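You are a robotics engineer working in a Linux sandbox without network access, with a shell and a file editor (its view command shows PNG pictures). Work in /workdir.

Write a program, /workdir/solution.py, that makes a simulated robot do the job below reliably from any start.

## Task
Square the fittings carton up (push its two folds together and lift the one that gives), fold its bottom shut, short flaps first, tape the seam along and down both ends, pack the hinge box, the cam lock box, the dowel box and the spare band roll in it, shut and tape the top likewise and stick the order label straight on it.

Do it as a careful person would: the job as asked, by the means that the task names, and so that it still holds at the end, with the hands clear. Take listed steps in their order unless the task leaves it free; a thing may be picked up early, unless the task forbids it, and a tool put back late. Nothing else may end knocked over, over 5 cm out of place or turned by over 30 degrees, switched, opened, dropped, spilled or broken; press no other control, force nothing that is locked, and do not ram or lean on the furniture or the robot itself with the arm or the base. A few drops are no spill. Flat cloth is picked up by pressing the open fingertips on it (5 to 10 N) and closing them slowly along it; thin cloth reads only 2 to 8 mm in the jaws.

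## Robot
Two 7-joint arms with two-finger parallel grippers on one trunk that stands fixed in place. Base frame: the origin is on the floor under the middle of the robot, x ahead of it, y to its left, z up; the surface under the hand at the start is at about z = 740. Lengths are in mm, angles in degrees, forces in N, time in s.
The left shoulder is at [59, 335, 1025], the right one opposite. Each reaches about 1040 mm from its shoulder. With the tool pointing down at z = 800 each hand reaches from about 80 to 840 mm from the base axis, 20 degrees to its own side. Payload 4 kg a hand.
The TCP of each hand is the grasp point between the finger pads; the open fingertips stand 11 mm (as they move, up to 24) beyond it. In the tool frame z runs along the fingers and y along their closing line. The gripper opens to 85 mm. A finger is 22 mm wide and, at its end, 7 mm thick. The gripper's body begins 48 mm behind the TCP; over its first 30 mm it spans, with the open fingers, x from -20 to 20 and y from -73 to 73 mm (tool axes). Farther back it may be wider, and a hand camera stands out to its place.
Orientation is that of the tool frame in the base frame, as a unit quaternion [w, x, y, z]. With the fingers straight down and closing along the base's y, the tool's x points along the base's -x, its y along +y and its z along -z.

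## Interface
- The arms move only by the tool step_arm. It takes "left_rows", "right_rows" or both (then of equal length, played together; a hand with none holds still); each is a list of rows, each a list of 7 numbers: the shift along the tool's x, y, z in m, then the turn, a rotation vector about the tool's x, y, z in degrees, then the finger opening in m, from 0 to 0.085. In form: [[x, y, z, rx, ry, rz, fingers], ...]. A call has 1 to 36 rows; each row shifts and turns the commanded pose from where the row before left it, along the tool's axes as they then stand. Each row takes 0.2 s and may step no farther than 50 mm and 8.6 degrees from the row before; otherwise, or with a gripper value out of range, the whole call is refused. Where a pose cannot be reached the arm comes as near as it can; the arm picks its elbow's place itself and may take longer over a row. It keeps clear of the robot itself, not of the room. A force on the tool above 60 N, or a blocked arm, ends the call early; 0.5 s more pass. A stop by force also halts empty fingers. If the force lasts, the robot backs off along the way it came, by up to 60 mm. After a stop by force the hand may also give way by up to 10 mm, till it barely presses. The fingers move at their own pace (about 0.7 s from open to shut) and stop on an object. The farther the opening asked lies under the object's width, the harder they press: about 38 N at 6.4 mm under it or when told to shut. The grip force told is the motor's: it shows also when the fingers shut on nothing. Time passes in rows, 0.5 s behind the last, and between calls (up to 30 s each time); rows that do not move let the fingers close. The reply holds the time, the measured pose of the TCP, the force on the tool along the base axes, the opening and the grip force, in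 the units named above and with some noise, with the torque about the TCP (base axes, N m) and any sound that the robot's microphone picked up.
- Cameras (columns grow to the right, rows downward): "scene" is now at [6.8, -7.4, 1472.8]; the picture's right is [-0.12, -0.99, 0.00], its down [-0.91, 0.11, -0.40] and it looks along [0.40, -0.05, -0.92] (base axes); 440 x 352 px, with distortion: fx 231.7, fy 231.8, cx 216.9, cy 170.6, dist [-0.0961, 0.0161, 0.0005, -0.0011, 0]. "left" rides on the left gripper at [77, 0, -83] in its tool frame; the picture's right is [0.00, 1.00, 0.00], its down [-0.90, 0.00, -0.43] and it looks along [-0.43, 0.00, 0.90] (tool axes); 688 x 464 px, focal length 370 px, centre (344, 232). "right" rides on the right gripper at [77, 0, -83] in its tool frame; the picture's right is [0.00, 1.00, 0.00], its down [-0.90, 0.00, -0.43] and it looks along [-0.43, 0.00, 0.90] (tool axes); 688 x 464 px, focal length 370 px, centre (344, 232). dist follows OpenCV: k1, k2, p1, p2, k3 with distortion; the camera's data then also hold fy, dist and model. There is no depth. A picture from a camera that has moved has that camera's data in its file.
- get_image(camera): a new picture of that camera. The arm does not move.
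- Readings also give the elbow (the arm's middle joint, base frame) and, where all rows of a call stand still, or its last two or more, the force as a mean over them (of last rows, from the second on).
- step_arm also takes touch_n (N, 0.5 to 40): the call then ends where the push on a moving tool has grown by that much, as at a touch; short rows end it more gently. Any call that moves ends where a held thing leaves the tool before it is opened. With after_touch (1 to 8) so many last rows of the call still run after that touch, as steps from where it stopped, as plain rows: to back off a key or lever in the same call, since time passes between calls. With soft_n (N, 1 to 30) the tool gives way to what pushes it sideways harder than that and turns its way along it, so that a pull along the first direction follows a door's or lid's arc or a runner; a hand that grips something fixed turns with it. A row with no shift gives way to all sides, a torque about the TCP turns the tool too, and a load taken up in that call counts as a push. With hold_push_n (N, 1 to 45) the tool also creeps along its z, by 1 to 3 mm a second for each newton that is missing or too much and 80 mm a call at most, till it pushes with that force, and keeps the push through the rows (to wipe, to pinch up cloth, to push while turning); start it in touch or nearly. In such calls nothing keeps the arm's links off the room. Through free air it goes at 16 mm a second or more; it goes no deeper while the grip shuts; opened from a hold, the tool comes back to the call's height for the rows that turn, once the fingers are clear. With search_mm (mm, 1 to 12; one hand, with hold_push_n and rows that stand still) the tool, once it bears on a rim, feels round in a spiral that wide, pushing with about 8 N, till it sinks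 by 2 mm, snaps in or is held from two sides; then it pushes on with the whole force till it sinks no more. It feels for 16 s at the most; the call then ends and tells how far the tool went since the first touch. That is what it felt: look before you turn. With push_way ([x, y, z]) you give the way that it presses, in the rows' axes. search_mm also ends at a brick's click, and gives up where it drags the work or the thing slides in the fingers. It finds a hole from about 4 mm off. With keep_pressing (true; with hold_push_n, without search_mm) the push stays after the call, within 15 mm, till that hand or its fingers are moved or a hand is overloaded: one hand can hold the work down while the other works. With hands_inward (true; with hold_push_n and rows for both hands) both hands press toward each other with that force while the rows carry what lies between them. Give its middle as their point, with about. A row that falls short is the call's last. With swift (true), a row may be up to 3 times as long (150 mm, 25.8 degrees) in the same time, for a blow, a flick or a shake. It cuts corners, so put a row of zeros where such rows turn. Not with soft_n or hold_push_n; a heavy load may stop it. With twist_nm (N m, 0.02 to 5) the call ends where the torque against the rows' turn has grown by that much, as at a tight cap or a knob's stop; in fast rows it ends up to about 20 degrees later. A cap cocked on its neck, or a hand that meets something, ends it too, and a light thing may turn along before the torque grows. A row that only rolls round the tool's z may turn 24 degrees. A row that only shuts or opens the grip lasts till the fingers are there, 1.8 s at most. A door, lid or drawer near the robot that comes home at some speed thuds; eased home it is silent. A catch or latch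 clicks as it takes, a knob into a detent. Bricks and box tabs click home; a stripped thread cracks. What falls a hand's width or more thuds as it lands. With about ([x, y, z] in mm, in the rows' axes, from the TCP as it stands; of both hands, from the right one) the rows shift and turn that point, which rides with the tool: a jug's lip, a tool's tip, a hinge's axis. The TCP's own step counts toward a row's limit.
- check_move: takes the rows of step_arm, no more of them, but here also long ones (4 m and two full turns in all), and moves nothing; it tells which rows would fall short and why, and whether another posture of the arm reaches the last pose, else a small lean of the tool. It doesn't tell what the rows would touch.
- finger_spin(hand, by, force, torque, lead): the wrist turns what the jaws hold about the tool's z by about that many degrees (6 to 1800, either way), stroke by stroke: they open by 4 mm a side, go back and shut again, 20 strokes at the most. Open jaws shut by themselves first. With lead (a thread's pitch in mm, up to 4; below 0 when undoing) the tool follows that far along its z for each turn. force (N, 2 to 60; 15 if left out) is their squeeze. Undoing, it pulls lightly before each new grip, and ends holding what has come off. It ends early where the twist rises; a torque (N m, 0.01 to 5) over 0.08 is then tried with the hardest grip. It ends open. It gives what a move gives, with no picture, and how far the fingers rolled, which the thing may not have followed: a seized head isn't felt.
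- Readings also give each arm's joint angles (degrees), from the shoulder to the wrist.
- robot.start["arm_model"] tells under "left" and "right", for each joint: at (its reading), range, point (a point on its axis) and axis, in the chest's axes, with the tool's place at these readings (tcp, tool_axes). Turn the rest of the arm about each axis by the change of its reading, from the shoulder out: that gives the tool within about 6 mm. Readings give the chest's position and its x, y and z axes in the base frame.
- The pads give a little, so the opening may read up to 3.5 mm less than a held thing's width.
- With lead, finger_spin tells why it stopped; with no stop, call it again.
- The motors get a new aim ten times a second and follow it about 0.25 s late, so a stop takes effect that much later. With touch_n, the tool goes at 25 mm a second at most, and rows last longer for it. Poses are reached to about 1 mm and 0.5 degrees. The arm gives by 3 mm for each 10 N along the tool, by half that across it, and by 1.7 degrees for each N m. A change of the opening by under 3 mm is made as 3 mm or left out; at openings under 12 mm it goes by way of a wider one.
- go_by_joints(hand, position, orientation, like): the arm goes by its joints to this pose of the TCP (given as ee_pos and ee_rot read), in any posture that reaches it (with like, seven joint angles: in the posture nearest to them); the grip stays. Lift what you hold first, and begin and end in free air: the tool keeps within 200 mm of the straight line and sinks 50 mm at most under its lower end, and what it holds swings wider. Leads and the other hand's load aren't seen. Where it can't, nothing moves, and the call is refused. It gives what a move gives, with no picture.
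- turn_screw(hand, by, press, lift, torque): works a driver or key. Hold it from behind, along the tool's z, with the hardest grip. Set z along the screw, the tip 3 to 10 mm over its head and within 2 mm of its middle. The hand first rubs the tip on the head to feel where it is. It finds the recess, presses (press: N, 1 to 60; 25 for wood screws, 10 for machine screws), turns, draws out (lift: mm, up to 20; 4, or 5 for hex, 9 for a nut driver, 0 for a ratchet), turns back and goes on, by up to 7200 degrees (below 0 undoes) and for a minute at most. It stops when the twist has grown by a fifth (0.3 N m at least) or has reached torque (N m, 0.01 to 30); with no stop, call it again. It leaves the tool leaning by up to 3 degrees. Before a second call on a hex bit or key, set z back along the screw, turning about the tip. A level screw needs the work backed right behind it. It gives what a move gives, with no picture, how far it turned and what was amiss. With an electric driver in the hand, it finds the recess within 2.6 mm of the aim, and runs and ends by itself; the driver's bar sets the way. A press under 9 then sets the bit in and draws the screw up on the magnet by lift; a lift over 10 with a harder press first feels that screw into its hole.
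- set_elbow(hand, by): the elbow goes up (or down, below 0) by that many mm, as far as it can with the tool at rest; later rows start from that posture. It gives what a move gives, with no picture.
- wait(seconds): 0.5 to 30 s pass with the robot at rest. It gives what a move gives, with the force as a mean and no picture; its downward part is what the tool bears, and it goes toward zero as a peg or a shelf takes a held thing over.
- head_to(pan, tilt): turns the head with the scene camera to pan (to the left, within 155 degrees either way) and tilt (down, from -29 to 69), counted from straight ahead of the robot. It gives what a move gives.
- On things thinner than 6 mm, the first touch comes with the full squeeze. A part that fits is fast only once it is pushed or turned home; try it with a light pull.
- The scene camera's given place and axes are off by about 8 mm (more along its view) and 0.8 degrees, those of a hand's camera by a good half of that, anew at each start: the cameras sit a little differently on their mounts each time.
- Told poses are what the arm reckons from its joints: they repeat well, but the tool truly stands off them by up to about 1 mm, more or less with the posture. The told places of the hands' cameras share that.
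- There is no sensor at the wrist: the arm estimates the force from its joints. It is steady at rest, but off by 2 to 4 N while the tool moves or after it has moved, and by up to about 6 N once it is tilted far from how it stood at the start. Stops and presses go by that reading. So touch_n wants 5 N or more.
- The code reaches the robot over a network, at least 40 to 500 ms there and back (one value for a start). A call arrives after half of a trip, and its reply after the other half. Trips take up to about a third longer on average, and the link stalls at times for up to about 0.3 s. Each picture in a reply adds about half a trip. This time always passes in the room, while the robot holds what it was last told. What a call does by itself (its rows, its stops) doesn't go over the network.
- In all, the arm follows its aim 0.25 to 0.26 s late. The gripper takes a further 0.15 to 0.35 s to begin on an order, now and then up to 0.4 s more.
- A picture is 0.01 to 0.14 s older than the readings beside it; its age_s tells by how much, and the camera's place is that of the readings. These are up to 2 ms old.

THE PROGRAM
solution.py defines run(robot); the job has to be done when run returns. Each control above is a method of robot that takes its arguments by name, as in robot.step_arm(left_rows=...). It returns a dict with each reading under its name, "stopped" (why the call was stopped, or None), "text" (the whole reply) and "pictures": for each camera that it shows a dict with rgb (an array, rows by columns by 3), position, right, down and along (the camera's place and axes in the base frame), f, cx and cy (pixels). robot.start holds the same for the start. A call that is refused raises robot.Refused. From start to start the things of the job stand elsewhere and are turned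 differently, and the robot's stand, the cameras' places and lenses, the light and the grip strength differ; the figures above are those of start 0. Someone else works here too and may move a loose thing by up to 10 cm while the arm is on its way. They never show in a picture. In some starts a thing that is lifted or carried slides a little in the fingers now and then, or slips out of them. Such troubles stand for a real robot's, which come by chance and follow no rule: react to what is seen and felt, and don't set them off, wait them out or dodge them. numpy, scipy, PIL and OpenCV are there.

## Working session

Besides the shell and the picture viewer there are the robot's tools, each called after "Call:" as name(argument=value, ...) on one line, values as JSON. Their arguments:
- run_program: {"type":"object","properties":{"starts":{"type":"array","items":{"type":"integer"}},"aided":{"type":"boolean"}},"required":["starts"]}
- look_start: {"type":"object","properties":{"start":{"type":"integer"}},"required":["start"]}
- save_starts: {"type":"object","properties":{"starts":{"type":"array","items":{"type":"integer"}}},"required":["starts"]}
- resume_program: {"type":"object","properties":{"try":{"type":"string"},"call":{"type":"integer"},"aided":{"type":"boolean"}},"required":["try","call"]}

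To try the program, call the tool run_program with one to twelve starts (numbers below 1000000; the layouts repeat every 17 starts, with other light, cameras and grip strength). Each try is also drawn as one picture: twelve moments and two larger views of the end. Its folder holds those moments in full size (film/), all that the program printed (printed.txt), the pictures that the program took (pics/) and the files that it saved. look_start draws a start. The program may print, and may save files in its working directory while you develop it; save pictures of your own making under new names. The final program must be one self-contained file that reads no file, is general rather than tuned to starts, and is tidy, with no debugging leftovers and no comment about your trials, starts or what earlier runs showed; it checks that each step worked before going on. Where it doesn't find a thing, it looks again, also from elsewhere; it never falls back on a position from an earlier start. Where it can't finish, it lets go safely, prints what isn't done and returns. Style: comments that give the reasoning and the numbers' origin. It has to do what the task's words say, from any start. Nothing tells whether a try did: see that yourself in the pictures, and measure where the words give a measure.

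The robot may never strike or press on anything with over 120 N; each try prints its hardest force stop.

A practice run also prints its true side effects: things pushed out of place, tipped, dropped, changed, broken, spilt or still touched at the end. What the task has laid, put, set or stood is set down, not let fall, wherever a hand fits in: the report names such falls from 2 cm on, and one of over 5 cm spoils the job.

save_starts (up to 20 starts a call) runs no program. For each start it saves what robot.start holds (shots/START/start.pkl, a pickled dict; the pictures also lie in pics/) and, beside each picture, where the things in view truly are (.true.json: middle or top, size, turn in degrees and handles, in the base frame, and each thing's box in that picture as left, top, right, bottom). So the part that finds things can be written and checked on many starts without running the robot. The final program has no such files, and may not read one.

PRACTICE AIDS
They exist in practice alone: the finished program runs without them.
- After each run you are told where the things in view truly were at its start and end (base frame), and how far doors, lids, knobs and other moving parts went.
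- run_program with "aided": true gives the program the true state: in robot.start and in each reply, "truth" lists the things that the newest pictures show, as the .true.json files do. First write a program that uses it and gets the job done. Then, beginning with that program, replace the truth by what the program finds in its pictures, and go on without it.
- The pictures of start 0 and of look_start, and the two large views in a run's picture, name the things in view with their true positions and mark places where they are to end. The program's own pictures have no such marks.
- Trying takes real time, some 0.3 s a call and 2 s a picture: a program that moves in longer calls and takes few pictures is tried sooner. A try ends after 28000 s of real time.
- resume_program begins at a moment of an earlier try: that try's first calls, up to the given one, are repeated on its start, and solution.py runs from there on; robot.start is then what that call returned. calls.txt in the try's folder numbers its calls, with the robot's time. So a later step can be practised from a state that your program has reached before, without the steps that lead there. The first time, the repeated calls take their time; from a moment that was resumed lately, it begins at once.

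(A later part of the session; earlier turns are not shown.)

```bash
cd /workdir && sed -n 1,340p src/skills.py
```

```text
# ---------------------------------------------------------------- looking about

def park(body, eyes, *hands):
    """Up and out to the hand's own side, with the camera to the front."""
    middle = (eyes.left + eyes.right) / 4
    body.fly(**{h: (vec(500, middle + SIDE[h] * 360, 1080), frame(leaning(X, 20), X)) for h in hands})


def views_from(body, eyes, **poses):
    body.fly(**{h: body.arm[h].within_reach(pose) for h, pose in poses.items()})
    return [eyes.view(h) for h in poses]


def find(body, eyes, *names):
    """Looks down on the table from one vantage after another. Returns the things that none of them shows."""
    for ahead, aside in ((230, 370), (200, 170), (370, 280), (90, 280)):
        if names:
            eye = {h: vec(eyes.front + ahead, (eyes.left + eyes.right) / 2 + SIDE[h] * aside, TABLE + 450)
                   for h in HANDS if h not in body.carrying}
            views = views_from(body, eyes, **{h: eye_pose(e, e - Z - SIDE[h] * .15 * Y, X) for h, e in eye.items()})
            views.append(eyes.view(SCENE))
            names = [name for name in names if not eyes.see(name, views)]
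    return names


def approach(body, eyes, name, hover, *cameras):
    """Flies to the poses that hover gives for the thing's place and looks again, as someone may have moved it."""
    for _ in range(3):
        before = eyes.place[name]
        body.fly(**hover(before))
        expect(eyes.look(name, *cameras), f'the {name} is not as expected')
        if eyes.place[name].near(before, 20, 10):
            return eyes.place[name]
    raise Trouble(f'the {name} does not stay in its place')


def survey(body, eyes):
    """Finds the table and the flat carton, and with the carton the errors of the cameras."""
    body.call('head_to', pan=0, tilt=52)
    body.shift(left=50 * Z, right=50 * Z)
    park(body, eyes, *HANDS)
    scene = eyes.view(SCENE)
    eyes.find_table(scene)
    expect(eyes.see(CARTON, [scene]) or not find(body, eyes, CARTON), 'the carton is not in sight')
    middle = eyes.place[CARTON].middle
    # Two views a hand, rolled a quarter turn apart, tell a camera's shift from its turn.
    views = views_from(body, eyes, **{h: eye_pose(middle + (-30, 130 * s, 440), middle + (-30, 100 * s, 0), X)
                                      for h, s in SIDE.items()})
    views += views_from(body, eyes, **{h: eye_pose(middle + (-100, 260 * s, 380), middle + (0, 60 * s, 0), s * Y)
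                                       for h, s in SIDE.items()})
    expect(eyes.calibrate([scene, *views]), 'the views of the carton do not agree')
    eyes.find_table(scene)


# ---------------------------------------------------------------- squaring the carton up

ALONG = -30     # where the fingers meet the folds: toward the robot, but wholly on the walls
SLIDE = 70      # the carton slides this far to the right as it rises, away from the goods


def drag_poses(flat, gap):
    """Shut fingertips on top of the flat carton; its left side lies a little lower."""
    return {h: by_tip(flat.at(-115 * s, ALONG + 10, gap + 11 - 1.5 * s), frame(leaning(flat.w, 15), flat.w))
            for h, s in SIDE.items()}


def drag(body, eyes, goal):
    """Shifts the flat carton, and turns it once it is clear of its neighbours."""
    flat = approach(body, eyes, CARTON, lambda p: {h: [body.arm[h].within_reach(drag_poses(p, 200)[h]), drag_poses(p, 0)[h]]
                                                   for h in HANDS}, *HANDS, SCENE)
    body.move(**drag_poses(flat, 60))
    body.feel(**drag_poses(flat, 12))
    body.move(mm=5, rest=2, **drag_poses(flat, -7))
    way = [drag_poses(goal.but(yaw=yaw), -7) for yaw in np.linspace(flat.yaw, goal.yaw, 5)]
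    body.move(mm=10, deg=4, **{h: [poses[h] for poses in way] for h in HANDS})
    body.move(mm=20, **drag_poses(goal, 40))
    body.shift(left=100 * Z, right=100 * Z)
    eyes.note(CARTON, goal)


def fold_poses(flat):
    """Shut fingertips at the two folds. Flat finger faces would lock both layers in dead centre,
    so they lean, and a corner meets the lower layer on the left and the upper one on the right."""
    return (by_tip(flat.at(-203, ALONG, 2), frame(leaning(flat.u, 10), flat.w)),
            by_tip(flat.at(202, ALONG, 8), frame(leaning(-flat.u, 10), flat.w)))


def squared(flat):
    """Where the carton lies once it is square: its lower wall has not moved but for the slide."""
    return Place(*flat.at(SLIDE - 76)[:2], ON_SIDE, flat.yaw)


def square_up(body, eyes):
    """Squeezes the folds, lifts the right one on its arc, and creases the corners by going past square."""
    def hover(flat):
        left, right = fold_poses(flat)
        return {LEFT: [body.arm[LEFT].within_reach(shifted(left, 200 * Z)), left],
                RIGHT: [body.arm[RIGHT].within_reach(shifted(right, 200 * Z)), right, shifted(right, 140 * Z - 150 * flat.u)]}

    flat = approach(body, eyes, CARTON, hover, *HANDS, SCENE)
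    u, (left, right) = flat.u, fold_poses(flat)
    expect(min(hand_gap(pose, eyes.others(CARTON)) for pose in (left, right)) > -2, 'there is no room at the folds')
    body.move(left=shifted(left, 65 * Z), right=shifted(right, 65 * Z))
    body.feel(left=shifted(left, 4 * Z), right=shifted(right, 4 * Z))
    body.move(left=left, right=right)
    body.shift(left=28 * u, right=-28 * u, mm=3, rest=2)
    tips = {h: body.pose(h)[0] + body.aim[h][1][:, 2] * tip_length(0) for h in HANDS}
    expect(abs((tips[RIGHT] - tips[LEFT]) @ u - 381) < 9, 'the fingers did not meet the folds')
    hub = tips[RIGHT] - 150 * (cos(2) * u + sin(2) * Z)

    def poses(angle):
        press = np.interp(angle, [10, 30, 50, 80], [16, 4, 2, 1])       # the squeeze fades as the fold gives
        short = np.interp(angle, [45, 80, 120, 140], [0, 5, 5, 1])      # the finger rolls onto the corner
        lean = np.interp(angle, [20, 85], [10, 33])                     # clear of the rising left wall
        slide = np.interp(angle, [30, 85], [0, SLIDE]) * u
        roll = 7 * ((cos(10) - cos(lean)) * u + (sin(lean) - sin(10)) * Z)
        diagonal = unit((220 + 150 * cos(angle)) * u + 150 * sin(angle) * Z)
        arc = (150 - short) * (cos(angle) * u + sin(angle) * Z)
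        tip = hub + slide + arc - press * diagonal
        tilt = next((t for t in range(0, 31) if body.arm[RIGHT].room(by_tip(tip, turned(u, t) @ right[1])) > 25), 30)
        return (by_tip(tips[LEFT] + slide + press * u + roll, frame(leaning(u, lean), flat.w)),
                by_tip(tip + 10 * sin(tilt) * Z, turned(u, tilt) @ right[1]))

    way = [poses(a) for a in (10, 20, 30, 45, 60, 75, 85)]
    body.move(left=[p[0] for p in way], right=[p[1] for p in way], mm=8)
    body.shift(left=-25 * u + 30 * Z)
    body.shift(left=-90 * u + 200 * Z)
    body.move(right=[poses(a)[1] for a in range(93, 143, 7)], mm=8)
    body.wait(CREASE_TIME - 2)
    body.move(right=[poses(a)[1] for a in (133, 125, 116, 108, 99, 91)], mm=8, rest=2)
    body.shift(right=15 * Z + 3 * u, mm=5)
    body.shift(right=60 * Z + 90 * u)


# ---------------------------------------------------------------- carrying the carton

SPREAD = 60     # of the fingertips that hold the carton: both stay on its 96 mm wall


def wall_pose(hand, place, half, tilt, inner):
    """Fingertips on the wall that lies half from the middle, along u for the right hand and against it for the left.

    The hand leans out to clear wall and flaps, more so with its camera on the inner side, and is swung about u by tilt."""
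    out, (lean, side) = -SIDE[hand] * place.u, (48, -1) if inner else (33, 1)
    down = turned(place.u, tilt) @ -Z
    R = frame(cos(lean) * down - sin(lean) * out, side * out)
    return by_tip(place.middle + half * out + 10 * side * R[:, 0], R, SPREAD)


class Carry:
    """A way for the carton between both hands, by its ends or its long walls.

    A flip lifts it and turns its near side up; otherwise it slides on the table."""

    def __init__(self, body, start, end, by_ends, flip):
        self.arm, self.half = body.arm, HALF_LENGTH if by_ends else HALF_WIDTH
        change = wrap(end.yaw - start.yaw, 180)
        self.start = start = start.but(yaw=start.yaw + (0 if by_ends else 90)).facing(-90)     # u to the right hand
        self.end = end = end.but(yaw=start.yaw + change)
        turn = 90 if flip else 0
        way = [(start.toward(end, f), turn * f) for f in np.linspace(0, 1, 5)]
        if flip:    # the farthest corner is 146 from the middle
            way = [(start, 0)] + [(p.but(z=TABLE + 165), t) for p, t in way] + [(end.but(z=end.middle[2] - 1), turn)]
        higher = 18 if end.middle[2] < ON_SIDE else 0       # on its bottom it is so low that the hands would meet things
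        self.way = [(Place(*p.middle + turned(p.u, turn - t) @ Z * higher, p.yaw), t) for p, t in way]
        self.inner, self.tilt, self.margin = {}, {}, 60
        for h, arm in body.arm.items():
            # The wrist's roll ends where the camera points at the shoulder.
            self.inner[h] = any(unit((arm.shoulder - p.middle)[:2]) @ p.u[:2] * -SIDE[h] > cos(30) for p, _ in way)
            rooms = {tilt: arm.room(*[wall_pose(h, p, self.half, tilt - t, self.inner[h]) for p, t in self.way[:2] + self.way[-2:]])
                     for tilt in (range(30, 76, 5) if flip else range(-30, 31, 10))}
            self.tilt[h] = max(rooms, key=lambda tilt: min(rooms[tilt], 60) - abs(tilt - turn * .6) / 3)
            self.margin = min(self.margin, rooms[self.tilt[h]])

    def poses(self, gap, part=slice(None)):
        return {h: [wall_pose(h, p, self.half + gap, self.tilt[h] - t, self.inner[h]) for p, t in self.way[part]] for h in HANDS}

    def off(self, place, height, wish):
        """Poses well out from the walls and their flaps, tilted as near to each hand's wish as the arm reaches."""
        poses = {}
        for h, arm in self.arm.items():
            options = [wall_pose(h, place.but(z=height), self.half + 48, wish[h] + change, self.inner[h])
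                       for change in sorted(range(-60, 61, 10), key=abs)]
            poses[h] = arm.within_reach(max(options, key=lambda pose: min(arm.room(pose), 10)))
        return poses

    def above(self, place):
        return self.off(place, max(place.middle[2] + 175, TABLE + 245), dict.fromkeys(HANDS, 15))

    def beside(self, index):
        place, turn = self.way[index]
        return self.off(place, place.middle[2] + 70, {h: self.tilt[h] - turn for h in HANDS})


def carry(body, eyes, end, by_ends=True, flip=False):
    """Squeezes the carton between both hands and brings it to end."""
    def hover(place):
        plan = Carry(body, place, end, by_ends, flip)
        return {h: [pose] + plan.poses(0)[h] for h, pose in plan.above(plan.start).items()}

    def squeeze(place):
        """Each hand aims 7 mm into the wall, which takes some 10 N."""
        return (body.lag(RIGHT) - body.lag(LEFT)) @ place.u

    plan = Carry(body, approach(body, eyes, CARTON, hover, *HANDS, SCENE), end, by_ends, flip)
    first, last = slice(1), slice(-1, None)
    body.feel(**{h: [pose] + plan.poses(22, first)[h] for h, pose in plan.beside(0).items()})
    body.move(mm=5, rest=2, **plan.poses(-7, first))
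    expect(7 < squeeze(plan.start) < 22, 'the carton is not between the hands')
    body.move(mm=15, deg=5, rest=2, **plan.poses(-7, slice(1, None)))
    held = squeeze(plan.end)
    body.move(mm=8, **plan.poses(22, last))
    body.move(**{h: [plan.beside(-1)[h], pose] for h, pose in plan.above(plan.end).items()})
    expect(held > 5, 'the carton slipped out of the hands')


def swing(body, eyes, goal):
    """Slides and yaws the standing carton: by its ends while they point more to the sides, else by its long walls."""
    while not eyes.place[CARTON].near(goal, 25, 7):
        start = eyes.place[CARTON].facing(0)
        end = goal.but(z=start.middle[2]).facing(start.yaw)
        for change in (-133, -47, 47, 133):
            if min(start.yaw, end.yaw) + 8 < change < max(start.yaw, end.yaw) - 8:
                end = start.toward(end, (change - start.yaw) / (end.yaw - start.yaw))
        carry(body, eyes, end, abs(wrap((start.yaw + end.yaw) / 2, 180)) > 47)
        eyes.note(CARTON, end)


# ---------------------------------------------------------------- folding the flaps

CREASE_TIME = 10        # a crease held this long springs back by 40 %; longer gains nothing


def flap_pose(hinge, inward, angle, R, radius, gap=0):
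    """Fingertips on the outer face of a flap that is folded inward by angle."""
    along, face = cos(angle) * Z + sin(angle) * inward, sin(angle) * Z - cos(angle) * inward
    corner = 10.5 * abs(R[:, 0] @ face) + 6.5 * abs(R[:, 1] @ face)
    return by_tip(hinge + radius * along + (2.5 + corner + gap) * face, R)


def fold_short_flaps(body, eyes):
    """Folds both at once, as one alone would push the carton away. Creased to 130 degrees,
    just short of the goods, they come to rest near 78."""
    def pose(box, hand, angle, gap=0):
        inward = SIDE[hand] * box.facing(-90).u
        hinge = box.at(z=SHORT_HINGE) - (HALF_LENGTH - 1.5) * inward
        return flap_pose(hinge, inward, angle, frame(leaning(inward, 15), -inward), 55, gap)

    def hover(box):
        return {h: [body.arm[h].within_reach(shifted(pose(box, h, 0, 35), 100 * Z)), pose(box, h, 130)] for h in HANDS}

    box = approach(body, eyes, CARTON, hover, *HANDS, SCENE).facing(-90)
    body.feel(**{h: pose(box, h, 0, 18) for h in HANDS})
    body.move(mm=8, **{h: [pose(box, h, a) for a in (0, 15, 30, 45, 60, 75, 90, 105, 118, 130)] for h in HANDS})
    body.wait(CREASE_TIME)
    body.move(mm=8, **{h: [pose(box, h, a) for a in (115, 100, 85, 68)] for h in HANDS})
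    body.shift(**{h: 90 * Z - SIDE[h] * 70 * box.u for h in HANDS})


def fold_long_flaps(body, eyes):
    """A long flap jams on the short ones unless these lie flat, so the left hand holds them down
    for the right flap, which then holds them for the left one."""
    def hinge(box, hand):
        return box.at(-70, SIDE[hand] * (HALF_WIDTH - 1.5), LONG_HINGE)

    def on_edge(box, angle, gap=0):
        """Pressing on the flap's edge pins the light carton, where a push on its face would slide it."""
        w, press = box.w, np.interp(angle, [10, 35], [4.5, 1.5]) - gap
        point = (FLAP - press) * (cos(angle) * Z + sin(angle) * w) + 1.5 * (sin(angle) * Z - cos(angle) * w)
        return by_tip(hinge(box, RIGHT) + point, frame(leaning(w, np.interp(angle, [15, 45], [20, 40])), -w))

    def on_face(box, hand, angle, lean, radius, gap=0):
        inward = -SIDE[hand] * box.w
        return flap_pose(hinge(box, hand), inward, angle, frame(leaning(inward, lean), -box.w), radius, gap)

    def holding(box, height=0):
        return by_tip(box.at(0, 30, LONG_HINGE - 6 + height), frame(leaning(-box.w, 10), -box.w), 85)

    def hover(box):
        box = box.facing(0)
        return {RIGHT: [shifted(on_edge(box, 0, 70), -80 * box.w), on_edge(box, 0), on_edge(box, 60)],
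                LEFT: [body.arm[LEFT].within_reach(shifted(holding(box, 135), 40 * box.w)), holding(box)]}

    box = approach(body, eyes, CARTON, hover, *HANDS, SCENE).facing(0)
    body.move(left=holding(box, 100))
    body.feel(left=holding(box, 35))
    body.move(left=holding(box), mm=8)
    body.move(right=on_edge(box, 0, 20))
    body.move(right=[on_edge(box, a) for a in (0, 5, 10, 15, 20, 27, 35, 45)]
              + [on_face(box, RIGHT, a, 50, r) for a, r in ((60, 60), (75, 52), (90, 45), (101, 45))], mm=5, rest=2)
    expect(norm(body.lag(RIGHT)) < 13, 'the right long flap jams')
    body.move(left=holding(box, 105))
    body.move(left=[shifted(on_face(box, LEFT, 0, 30, 50, 25), 60 * Z), on_face(box, LEFT, 0, 30, 50, 15)])
    body.move(left=[on_face(box, LEFT, a, 30, 50) for a in (0, 15, 30, 45, 60, 75, 90, 99)], mm=8, rest=2)
    expect(norm(body.lag(LEFT)) < 13, 'the left long flap jams')
    body.wait(CREASE_TIME)
    body.shift(mm=10, **{h: 70 * Z + SIDE[h] * 40 * box.w for h in HANDS})
    body.shift(**{h: 50 * Z + SIDE[h] * 70 * box.w for h in HANDS})


# ---------------------------------------------------------------- taping

ROLLER = vec(180, 32, 8)    # in the tool's axes, with the gun gripped just behind its roll
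START, END = -38, -42       # of the roller under the top: well down the ends, and short of the other seam's tape
LEAN = 53                   # keeps the blade off the near corner; it cuts at 39


def gun_pose(box, u, height, lean):
    """The pose that has the roller u along the seam and height over the top, with the gun nose down
    and its handle leaning toward the near end."""
    R = frame(box.w, leaning(box.u, lean))
    return box.at(u, 0, HALF_HEIGHT + height) - R @ ROLLER, R


def beside_pose(box):
    """The left fingertips on the left flap, leaning away from the gun's path."""
    return by_tip(box.at(0, 53, HALF_HEIGHT - 2), frame(leaning(-box.w, 45), -box.w), 60)


def handle_pose(gun, height=0):
    return gun.at(z=GUN_GRIP + height), frame(-Z, gun.u)


def hold_shut(body, eyes):
    """The left fingertips, one on each long flap, hold the near end down."""
    def pose(box, height=0):
        box = box.facing(0)
        return by_tip(box.at(-75, 0, HALF_HEIGHT - 9 + height), frame(leaning(box.u, 12), -box.u), 56)

    def hover(box):
        eye = box.at(z=330) - 260 * box.facing(0).w
        return {LEFT: [body.arm[LEFT].within_reach(pose(box, 130)), pose(box)],
                RIGHT: body.arm[RIGHT].within_reach(eye_pose(eye, box.middle, -box.facing(0).w))}

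    box = approach(body, eyes, CARTON, hover, *HANDS, SCENE)
    body.move(left=pose(box, 70))
    body.move(left=pose(box), mm=8, rest=2)
    expect(4 < body.lag(LEFT)[2] < 14, 'the long flaps do not lie shut')
```

```bash
cd /workdir && sed -n 340,670p src/skills.py
```

```text
    expect(4 < body.lag(LEFT)[2] < 14, 'the long flaps do not lie shut')
    return box.facing(0)


def take_gun(body, eyes):
    def hover(gun):
        return {RIGHT: [body.arm[RIGHT].within_reach((*handle_pose(gun, 240), 50)), handle_pose(gun)]}

    gun = approach(body, eyes, GUN, hover, RIGHT)
    body.move(right=handle_pose(gun, 60))
    body.feel(right=handle_pose(gun))
    body.grip(RIGHT, 0)
    expect(19 < body.opening(RIGHT) < 25, 'the handle of the tape gun is not in the fingers')
    body.carrying[RIGHT], eyes.level = GUN, 0
    eyes.level = gun_slide(eyes)[2]     # it still lies level, so this much is the camera's error
    body.move(right=handle_pose(gun, 30), mm=10, rest=0)
    body.move(right=[handle_pose(gun, 80), body.arm[RIGHT].within_reach(handle_pose(gun, 300))], mm=30, rest=0)


def gun_slide(eyes):
    """How the gun lies in the hand now, by its roll: its weight turns it a little between the pads."""
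    roll = (GUN_MODEL.solids()[0] - GUN_GRIP * Z) * (1, -1, -1)
    slide = eyes.slide(RIGHT, GUN_MODEL.colour, [roll], (6, .1, 8), RIGHT)
    return np.zeros(3) if slide is None else slide - (0, 0, eyes.level)


def lay_gun(body, eyes, home):
    body.fly(right=body.arm[RIGHT].within_reach(handle_pose(home, 300)))
    body.move(right=handle_pose(home, 110))
    slide = gun_slide(eyes)
    body.move(right=despite(slide, handle_pose(home, 40)), rest=0)
    body.move(right=despite(slide, handle_pose(home)), mm=5, rest=2)
    del body.carrying[RIGHT]
    body.grip(RIGHT, 50)
    body.move(right=[handle_pose(home, 60), body.arm[RIGHT].within_reach(handle_pose(home, 240))])
    eyes.note(GUN, home)


def tape_seam(body, eyes, box):
    """Up the far end, along the seam and down the near end, where a tilt brings the blade down."""
    def way(*points):
        return [despite(slide, gun_pose(box, *point)) for point in points]

    def press(normal, wanted):
        """Presses the roller onto a wall until the hand is held off by wanted, in mm; tells how much farther that was.
        The gun gives in the jaws, which some 6 N at the roller pry open."""
        for farther in (0, 3, 6, 9):
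            if (body.lag(RIGHT) - free) @ normal > wanted or farther == 9:
                return farther
            body.shift(right=-3 * normal, mm=3, rest=3)

    slide = np.zeros(3)
    body.fly(right=way((160, 40, 0), (145, END, 0), (118, 8, 0), (40, 8, 0), (-40, 8, 25), (-120, 8, LEAN), (-145, END, 30)))
    slide = gun_slide(eyes)
    expect(abs(slide[2]) < 13 and abs(slide[0]) < 15, 'the tape gun has slid in the fingers')
    body.move(right=way((150, 40, 0), (145, START, 0)), mm=15, rest=3)
    free, body.heard = body.lag(RIGHT), ''
    body.move(right=way((116, START, 0)), mm=4, rest=3)
    far = 116 - press(box.u, 2.5)
    body.move(right=way((far, -20, 0), (far + 1, -5, 0), (far + 2, 8, 0), (far, 16, 0), (105, 15, 0), (98, 8, 0)), mm=4, rest=2)
    expect('rip' in body.heard, 'the tape did not take')
    slide[0] += (body.lag(RIGHT) - free)[2] - 5.5
    body.move(right=way((40, 8, 0)), mm=4)
    # The tape now holds the flaps: the left hand makes way and pins the carton from the side.
    aside = beside_pose(box)
    body.shift(left=50 * Z)
    body.shift(left=100 * box.w)
    body.fly(left=shifted(aside, 45 * Z + 15 * box.w))
    body.move(left=shifted(aside, 20 * Z))
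    body.move(left=aside, mm=6)
    body.move(right=way((0, 8, 10), (-40, 8, 27), (-80, 8, 44), (-105, 8, LEAN)), mm=5, deg=2.5)
    body.move(right=way((-116, 8, LEAN), (-121, 2, LEAN), (-118, -9, LEAN)), mm=3, rest=2)
    box = Place(*box.at(press(-box.u, 1.8)), box.yaw)
    body.move(right=way((-118, END, LEAN)), mm=4)
    body.heard = ''
    for u, lean in ((-120, 40), (-122, 35), (-122, 30), (-120, 26)):
        if 'snap' not in body.heard:
            body.move(right=way((u, END, lean)), mm=4, deg=2, rest=2)
    cut = 'snap' in body.heard
    body.move(right=way((-145, END, 30)), mm=6)
    body.move(right=way((-150, 60, 20)))
    body.shift(left=40 * Z, mm=15)
    body.move(left=body.arm[LEFT].within_reach(shifted(aside, 110 * Z + 50 * box.w)))
    expect(cut, 'the tape was not cut')


def bare_seam(body, eyes):
    """The shares of the seam and of the near end's tape that show bare card, which is paler than tape."""
    def hover(box):
        box = box.facing(0)
        return {LEFT: body.arm[LEFT].within_reach(eye_pose(box.at(-210, 20, 270), box.at(-90, 0, 40), box.w))}

    box = approach(body, eyes, CARTON, hover, LEFT, SCENE).facing(0)
    view = eyes.view(LEFT)

    def depth(points):
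        r, g, b = np.moveaxis(view.read(view.rgb, view.project(box.put(np.array(points)))), -1, 0)
        return np.median((r - b) / (r + g + b + .05), axis=-1)

    card = np.median(depth([[(u, w, HALF_HEIGHT) for w in (-60, -45, 45, 60)] for u in range(-100, 101, 10)]))
    top = depth([[(u, w, HALF_HEIGHT) for w in (-12, -8, 8, 12)] for u in range(-105, 106, 5)])
    end = depth([[(-HALF_LENGTH, w, HALF_HEIGHT - down) for w in (-12, -6, 6, 12)] for down in range(6, 27, 4)])
    return np.mean(top < 1.35 * card), np.mean(end < 1.35 * card)


# ---------------------------------------------------------------- the goods

# Where each goes: along the carton, and in the first or second row.
SLOTS = dict(zip(GOODS, ((-47, 0), (55, 0), (-50, 1), (50, 1))))


def good_size(eyes, name):
    return np.ptp(eyes.model[name].solids()[0], axis=0)


def grip_height(size):
    """Low enough for a full hold, with the fingertips still clear of the flat carton."""
    return np.clip(size[2], 28, 36)


def pick_poses(body, eyes, name, good, obstacles):
    """The grip on a good that keeps off the obstacles and that the left arm reaches best, tilted no more than it must.

    Returns its gap to the obstacles, the grip, and a pose over it."""
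    size = good_size(eyes, name)
    arm, point = body.arm[LEFT], good.but(z=TABLE + grip_height(size)).middle
    away = unit((point - arm.shoulder) * vec(1, 1, 0))
    options = []
    for way in (good.u, -good.u) if size[0] > size[1] + 1 else [heading(a) for a in range(-120, 121, 30)]:
        tilted = [frame(leaning(away, tilt), way) for tilt in range(0, 31, 3)]
        R = next((R for R in tilted if arm.room((point + 55 * Z, R)) > 3), tilted[-1])
        above = arm.within_reach((point + 200 * Z, R, 85))
        strain = body.route(LEFT, above)[0]
        for spare in (26, 14):
            opening = min(85, size[1] + spare)
            gap = min(hand_gap((point + up * Z, R, opening), obstacles) for up in (0, 30, 60, 100))
            options.append((strain - 5 * min(gap, 8) - spare / 2, gap, (point, R, opening), above))
    return min(options, key=lambda option: option[0])[1:]


def take_good(body, eyes, name, *cameras):
    """Returns how it hangs in the fingers, in the tool's axes."""
    def hover(good):
        _, grip, above = pick_poses(body, eyes, name, good, eyes.others(name))
        return {LEFT: [above, grip]}

    good = approach(body, eyes, name, hover, LEFT, *cameras)
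    _, grip, _ = pick_poses(body, eyes, name, good, eyes.others(name))
    body.move(left=shifted(grip, 55 * Z))
    body.feel(left=grip)
    body.grip(LEFT, good_size(eyes, name)[1] - 4)
    body.wait(.5)
    expect(body.now['left_grip_force'] > 5, f'the {name} is not in the fingers')
    body.carrying[LEFT] = name
    solids = [(s - grip[0]) @ grip[1] for s in eyes.solids(name)]
    body.move(left=[shifted(grip[:2], 55 * Z), body.arm[LEFT].within_reach(shifted(grip[:2], 220 * Z))], mm=25)
    return solids


def set_aside(body, eyes, zone):
    """Sets the good that the left hand holds down on a free spot outside the zone."""
    name, arm, R = body.carrying[LEFT], body.arm[LEFT], frame(-Z, X)
    size = good_size(eyes, name)
    spots = eyes.spots(20, size[0] / 2 + 15)
    body_of = block((-size[0] / 2, size[0] / 2), (-size[1] / 2 - 25, size[1] / 2 + 25), (0,))[:, :2]
    outline = np.linspace(body_of, body_of[[1, 3, 0, 2]], 5).reshape(-1, 2)
    others = np.c_[eyes.others(name)[::3, :2], np.full(len(eyes.others(name)[::3]), 10)]
    others = np.vstack([others, zone])

    def merit(spot):
        return min(clearance(others, spot + outline), 20) + min(arm.room((vec(*spot, TABLE + 100), R)), 40) / 2 - abs(spot[1] - 350) / 50

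    spot = max(spots[spots[:, 1] > eyes.place[CARTON].middle[1] + 150], key=merit)
    point = vec(*spot, TABLE + grip_height(size))
    body.fly(left=[arm.within_reach((point + 220 * Z, R)), (point, R)])
    body.move(left=(point + 70 * Z, R))
    body.feel(left=(point + 35 * Z, R))
    body.move(left=(point, R), mm=5, rest=2)
    del body.carrying[LEFT]
    body.grip(LEFT, min(85, size[1] + 16))
    body.move(left=[(point + 60 * Z, R), arm.within_reach((point + 200 * Z, R))])
    eyes.note(name, Place(*point, 0))


def pack_pose(box, u, w, lean, height):
    """The hand fits between the flaps only with its fingers closing across the carton and its camera toward
    the middle. It is then 136 wide in 150, so it has to lean by a degree for each mm that it goes aside."""
    return box.at(u, w, FLOOR + height - box.middle[2]), frame(leaning(box.w, lean), -np.sign(u) * box.u)


def watch_pose(body, box):
    """The right hand's camera looks into the carton from the right."""
    return body.arm[RIGHT].within_reach(eye_pose(box.middle + (-60, -270, 300), box.middle, -Y))


def put_good(body, eyes, solids):
    """Sets the good down in its slot. The hand can't get near a long wall,
    so the first row is then pushed up to it with shut fingers."""
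    name = body.carrying[LEFT]
    size, (u, row) = good_size(eyes, name), SLOTS[name]
    w, lean = (-19, -15) if row else (13, 10)
    low = grip_height(size) * cos(lean) + size[1] / 2 * abs(sin(lean))

    def hover(box):
        box = box.facing(-90)
        return {LEFT: [body.arm[LEFT].within_reach(pack_pose(box, u, 0, 0, 240)), pack_pose(box, u, 13, 10, 35),
                       pack_pose(box, u, -24, -17, 35)]}

    def pose(w, lean, height):
        return pack_pose(box, u, w, lean, height)

    box = approach(body, eyes, CARTON, hover, RIGHT, SCENE).facing(-90)
    if body.now['left_grip_force'] < 5:
        raise Slipped(f'the {body.carrying.pop(LEFT)} is no longer in the fingers')
    body.move(left=pose(0, 0, 225))
    try:
        body.feel(left=[pose(0, 0, 98), pose(w, lean, low + 38)])
        body.move(left=pose(w, lean, low + 14), mm=6, rest=2)
        blocked = norm(body.lag(LEFT)) > 9
        if not blocked:
            body.move(left=pose(w, lean, low), mm=4, rest=2)
        del body.carrying[LEFT], eyes.place[name]
        body.grip(LEFT, size[1] + 6)
        body.move(left=pose(w, lean, 72), mm=8)
        if not row and not blocked:
            flush = HALF_WIDTH - 3 - size[1] - 13
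            body.move(left=[(*pose(0, 0, 72), 0), pose(-25, -17, 68)], mm=8, deg=5)
            body.move(left=[pose(-25, -17, 35), pose(flush, 8, 35), pose(0, 0, 40)], mm=5, deg=4)
    finally:
        if body.pose(LEFT)[0][2] < FLOOR + 90:
            body.move(left=pose(0, 0, 90), mm=15, rest=0)
        body.move(left=pose(0, 0, 230), mm=20)


# ---------------------------------------------------------------- the label

def label_pose(label, way, tilt, opening=0, back=0):
    """Fingertips over and under the label's near left corner, pointing off its length by way."""
    ahead = heading(label.yaw + way)
    R = frame(leaning(ahead, 90 - tilt), np.cross(ahead, Z))
    return by_tip(label.at(-28, 15) - back * R[:, 2], R, opening)


def take_label(body, eyes):
    """The right arm is too near to lay its hand level there, so the left one reaches across.

    Returns the way that the fingers point on the label."""
    obstacles = eyes.others(LABEL)

    def best_grip(label):
        def merit(grip):
            poses = [label_pose(label, *grip, 26, back) for back in (0, 45)]
            gap = min(min(hand_gap(pose, obstacles) for pose in poses), 6)
            return min(body.arm[LEFT].room(*poses), 25) + 3 * gap - abs(grip[0] + 70) / 5 - grip[1] / 2
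        return max(((way, tilt) for way in range(-90, -45, 4) for tilt in (8, 12, 16, 20, 24, 28)), key=merit)

    def hover(label):
        grip = best_grip(label)
        before = label_pose(label, *grip, 26, 45)
        return {LEFT: [body.arm[LEFT].within_reach(shifted(before, 130 * Z)), before, label_pose(label, *grip)],
                RIGHT: body.arm[RIGHT].within_reach(eye_pose(label.middle + (20, -30, 400), label.middle, X))}

    label = approach(body, eyes, LABEL, hover, RIGHT)
    way, tilt = best_grip(label)
    body.move(left=shifted(label_pose(label, way, tilt, 26, 45), 60 * Z))
    body.feel(left=[label_pose(label, way, tilt, 26, 45), label_pose(label, way, tilt, 26)])
    body.grip(LEFT, 0)
    body.carrying[LEFT] = LABEL
    body.shift(left=-20 * label.u + 25 * Z, mm=3)
    body.shift(left=-40 * label.u + 120 * Z, mm=20)
    return way


def label_place(box):
    """As the leaflet shows it: in the middle of one long flap, along the seam."""
    box = box.facing(0)
    return Place(*box.at(0, 40, HALF_HEIGHT), box.yaw)


def label_spot(body, box, way):
    """The carton's place, yawed as little as lets the left hand lie level beside it."""
    def merit(goal):
        pose = label_pose(label_place(goal), way, 10)
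        return min(body.arm[LEFT].room(pose, shifted(pose, 110 * Z - 100 * pose[1][:, 2])), 25) - abs(goal.yaw - box.yaw) / 2
    return max([box] + [box.but(yaw=yaw) for yaw in (-25, -35, -45, -55)], key=merit)


def stick_label(body, eyes, way):
    """The right hand sticks the free side down, the left one slides out, and the right one presses it all on."""
    def held(box, height):
        return shifted(label_pose(label_place(box), way, 10), height * Z)

    def hover(box):
        box = box.facing(0)
        return {LEFT: [held(box, 110), held(box, 9)],
                RIGHT: body.arm[RIGHT].within_reach(eye_pose(box.at(30, -110, 360), box.at(0, 30, 50), box.u))}

    def dab(u, w, gap):
        return by_tip(place.at(u, w, gap), frame(leaning(place.w, 20), place.u))

    box = approach(body, eyes, CARTON, hover, RIGHT, SCENE)
    place = label_place(box)
    body.move(left=held(box, 45), mm=15, rest=3)
    p, R, _ = label_pose(place, way, 0)
    slide = eyes.slide(LEFT, LABEL_MODEL.colour, [(s - p) @ R for s in LABEL_MODEL.at(place)], (6, 4, 6), RIGHT)
    if slide is None:
        raise Slipped(f'the {body.carrying.pop(LEFT)} is not in the fingers')
    low = despite(slide, held(box, 9))
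    body.move(left=[shifted(low, 30 * Z), low], mm=4, rest=2)
    body.fly(right=[dab(15, -15, 110), dab(15, -15, 0)])
    body.move(right=dab(15, -15, 20), mm=20)
    body.move(right=dab(15, -15, -5), mm=5, rest=2)
    del body.carrying[LEFT]
    body.move(left=(*shifted(low, 7 * Z)[:2], 16), rest=3)
    body.shift(left=-45 * low[1][:, 2], mm=3)
    body.shift(left=-60 * low[1][:, 2] + 120 * Z)
    spots = [(u, w) for w in (-20, 0, 20) for u in (32, 11, -11, -32)]
    body.move(right=[dab(15, -15, 14)] + [dab(u, w, gap) for u, w in spots for gap in (14, -5, -5, 14)], mm=10)
    body.shift(right=80 * Z)


def label_skew(body, eyes):
    """By how many degrees the label on the carton is off the seam; None if there is none."""
    def hover(box):
        return {RIGHT: body.arm[RIGHT].within_reach(eye_pose(box.at(z=380), box.middle, X))}

    place = label_place(approach(body, eyes, CARTON, hover, RIGHT, SCENE))
    view = eyes.view(RIGHT)
    found, _, share, _ = fit(LABEL_MODEL, place, [view], [view.hidden], reaches=(25, 14, 8, 4, 3))
    return abs(wrap(found.yaw - place.yaw, 180)) if share > SEEN else None
```

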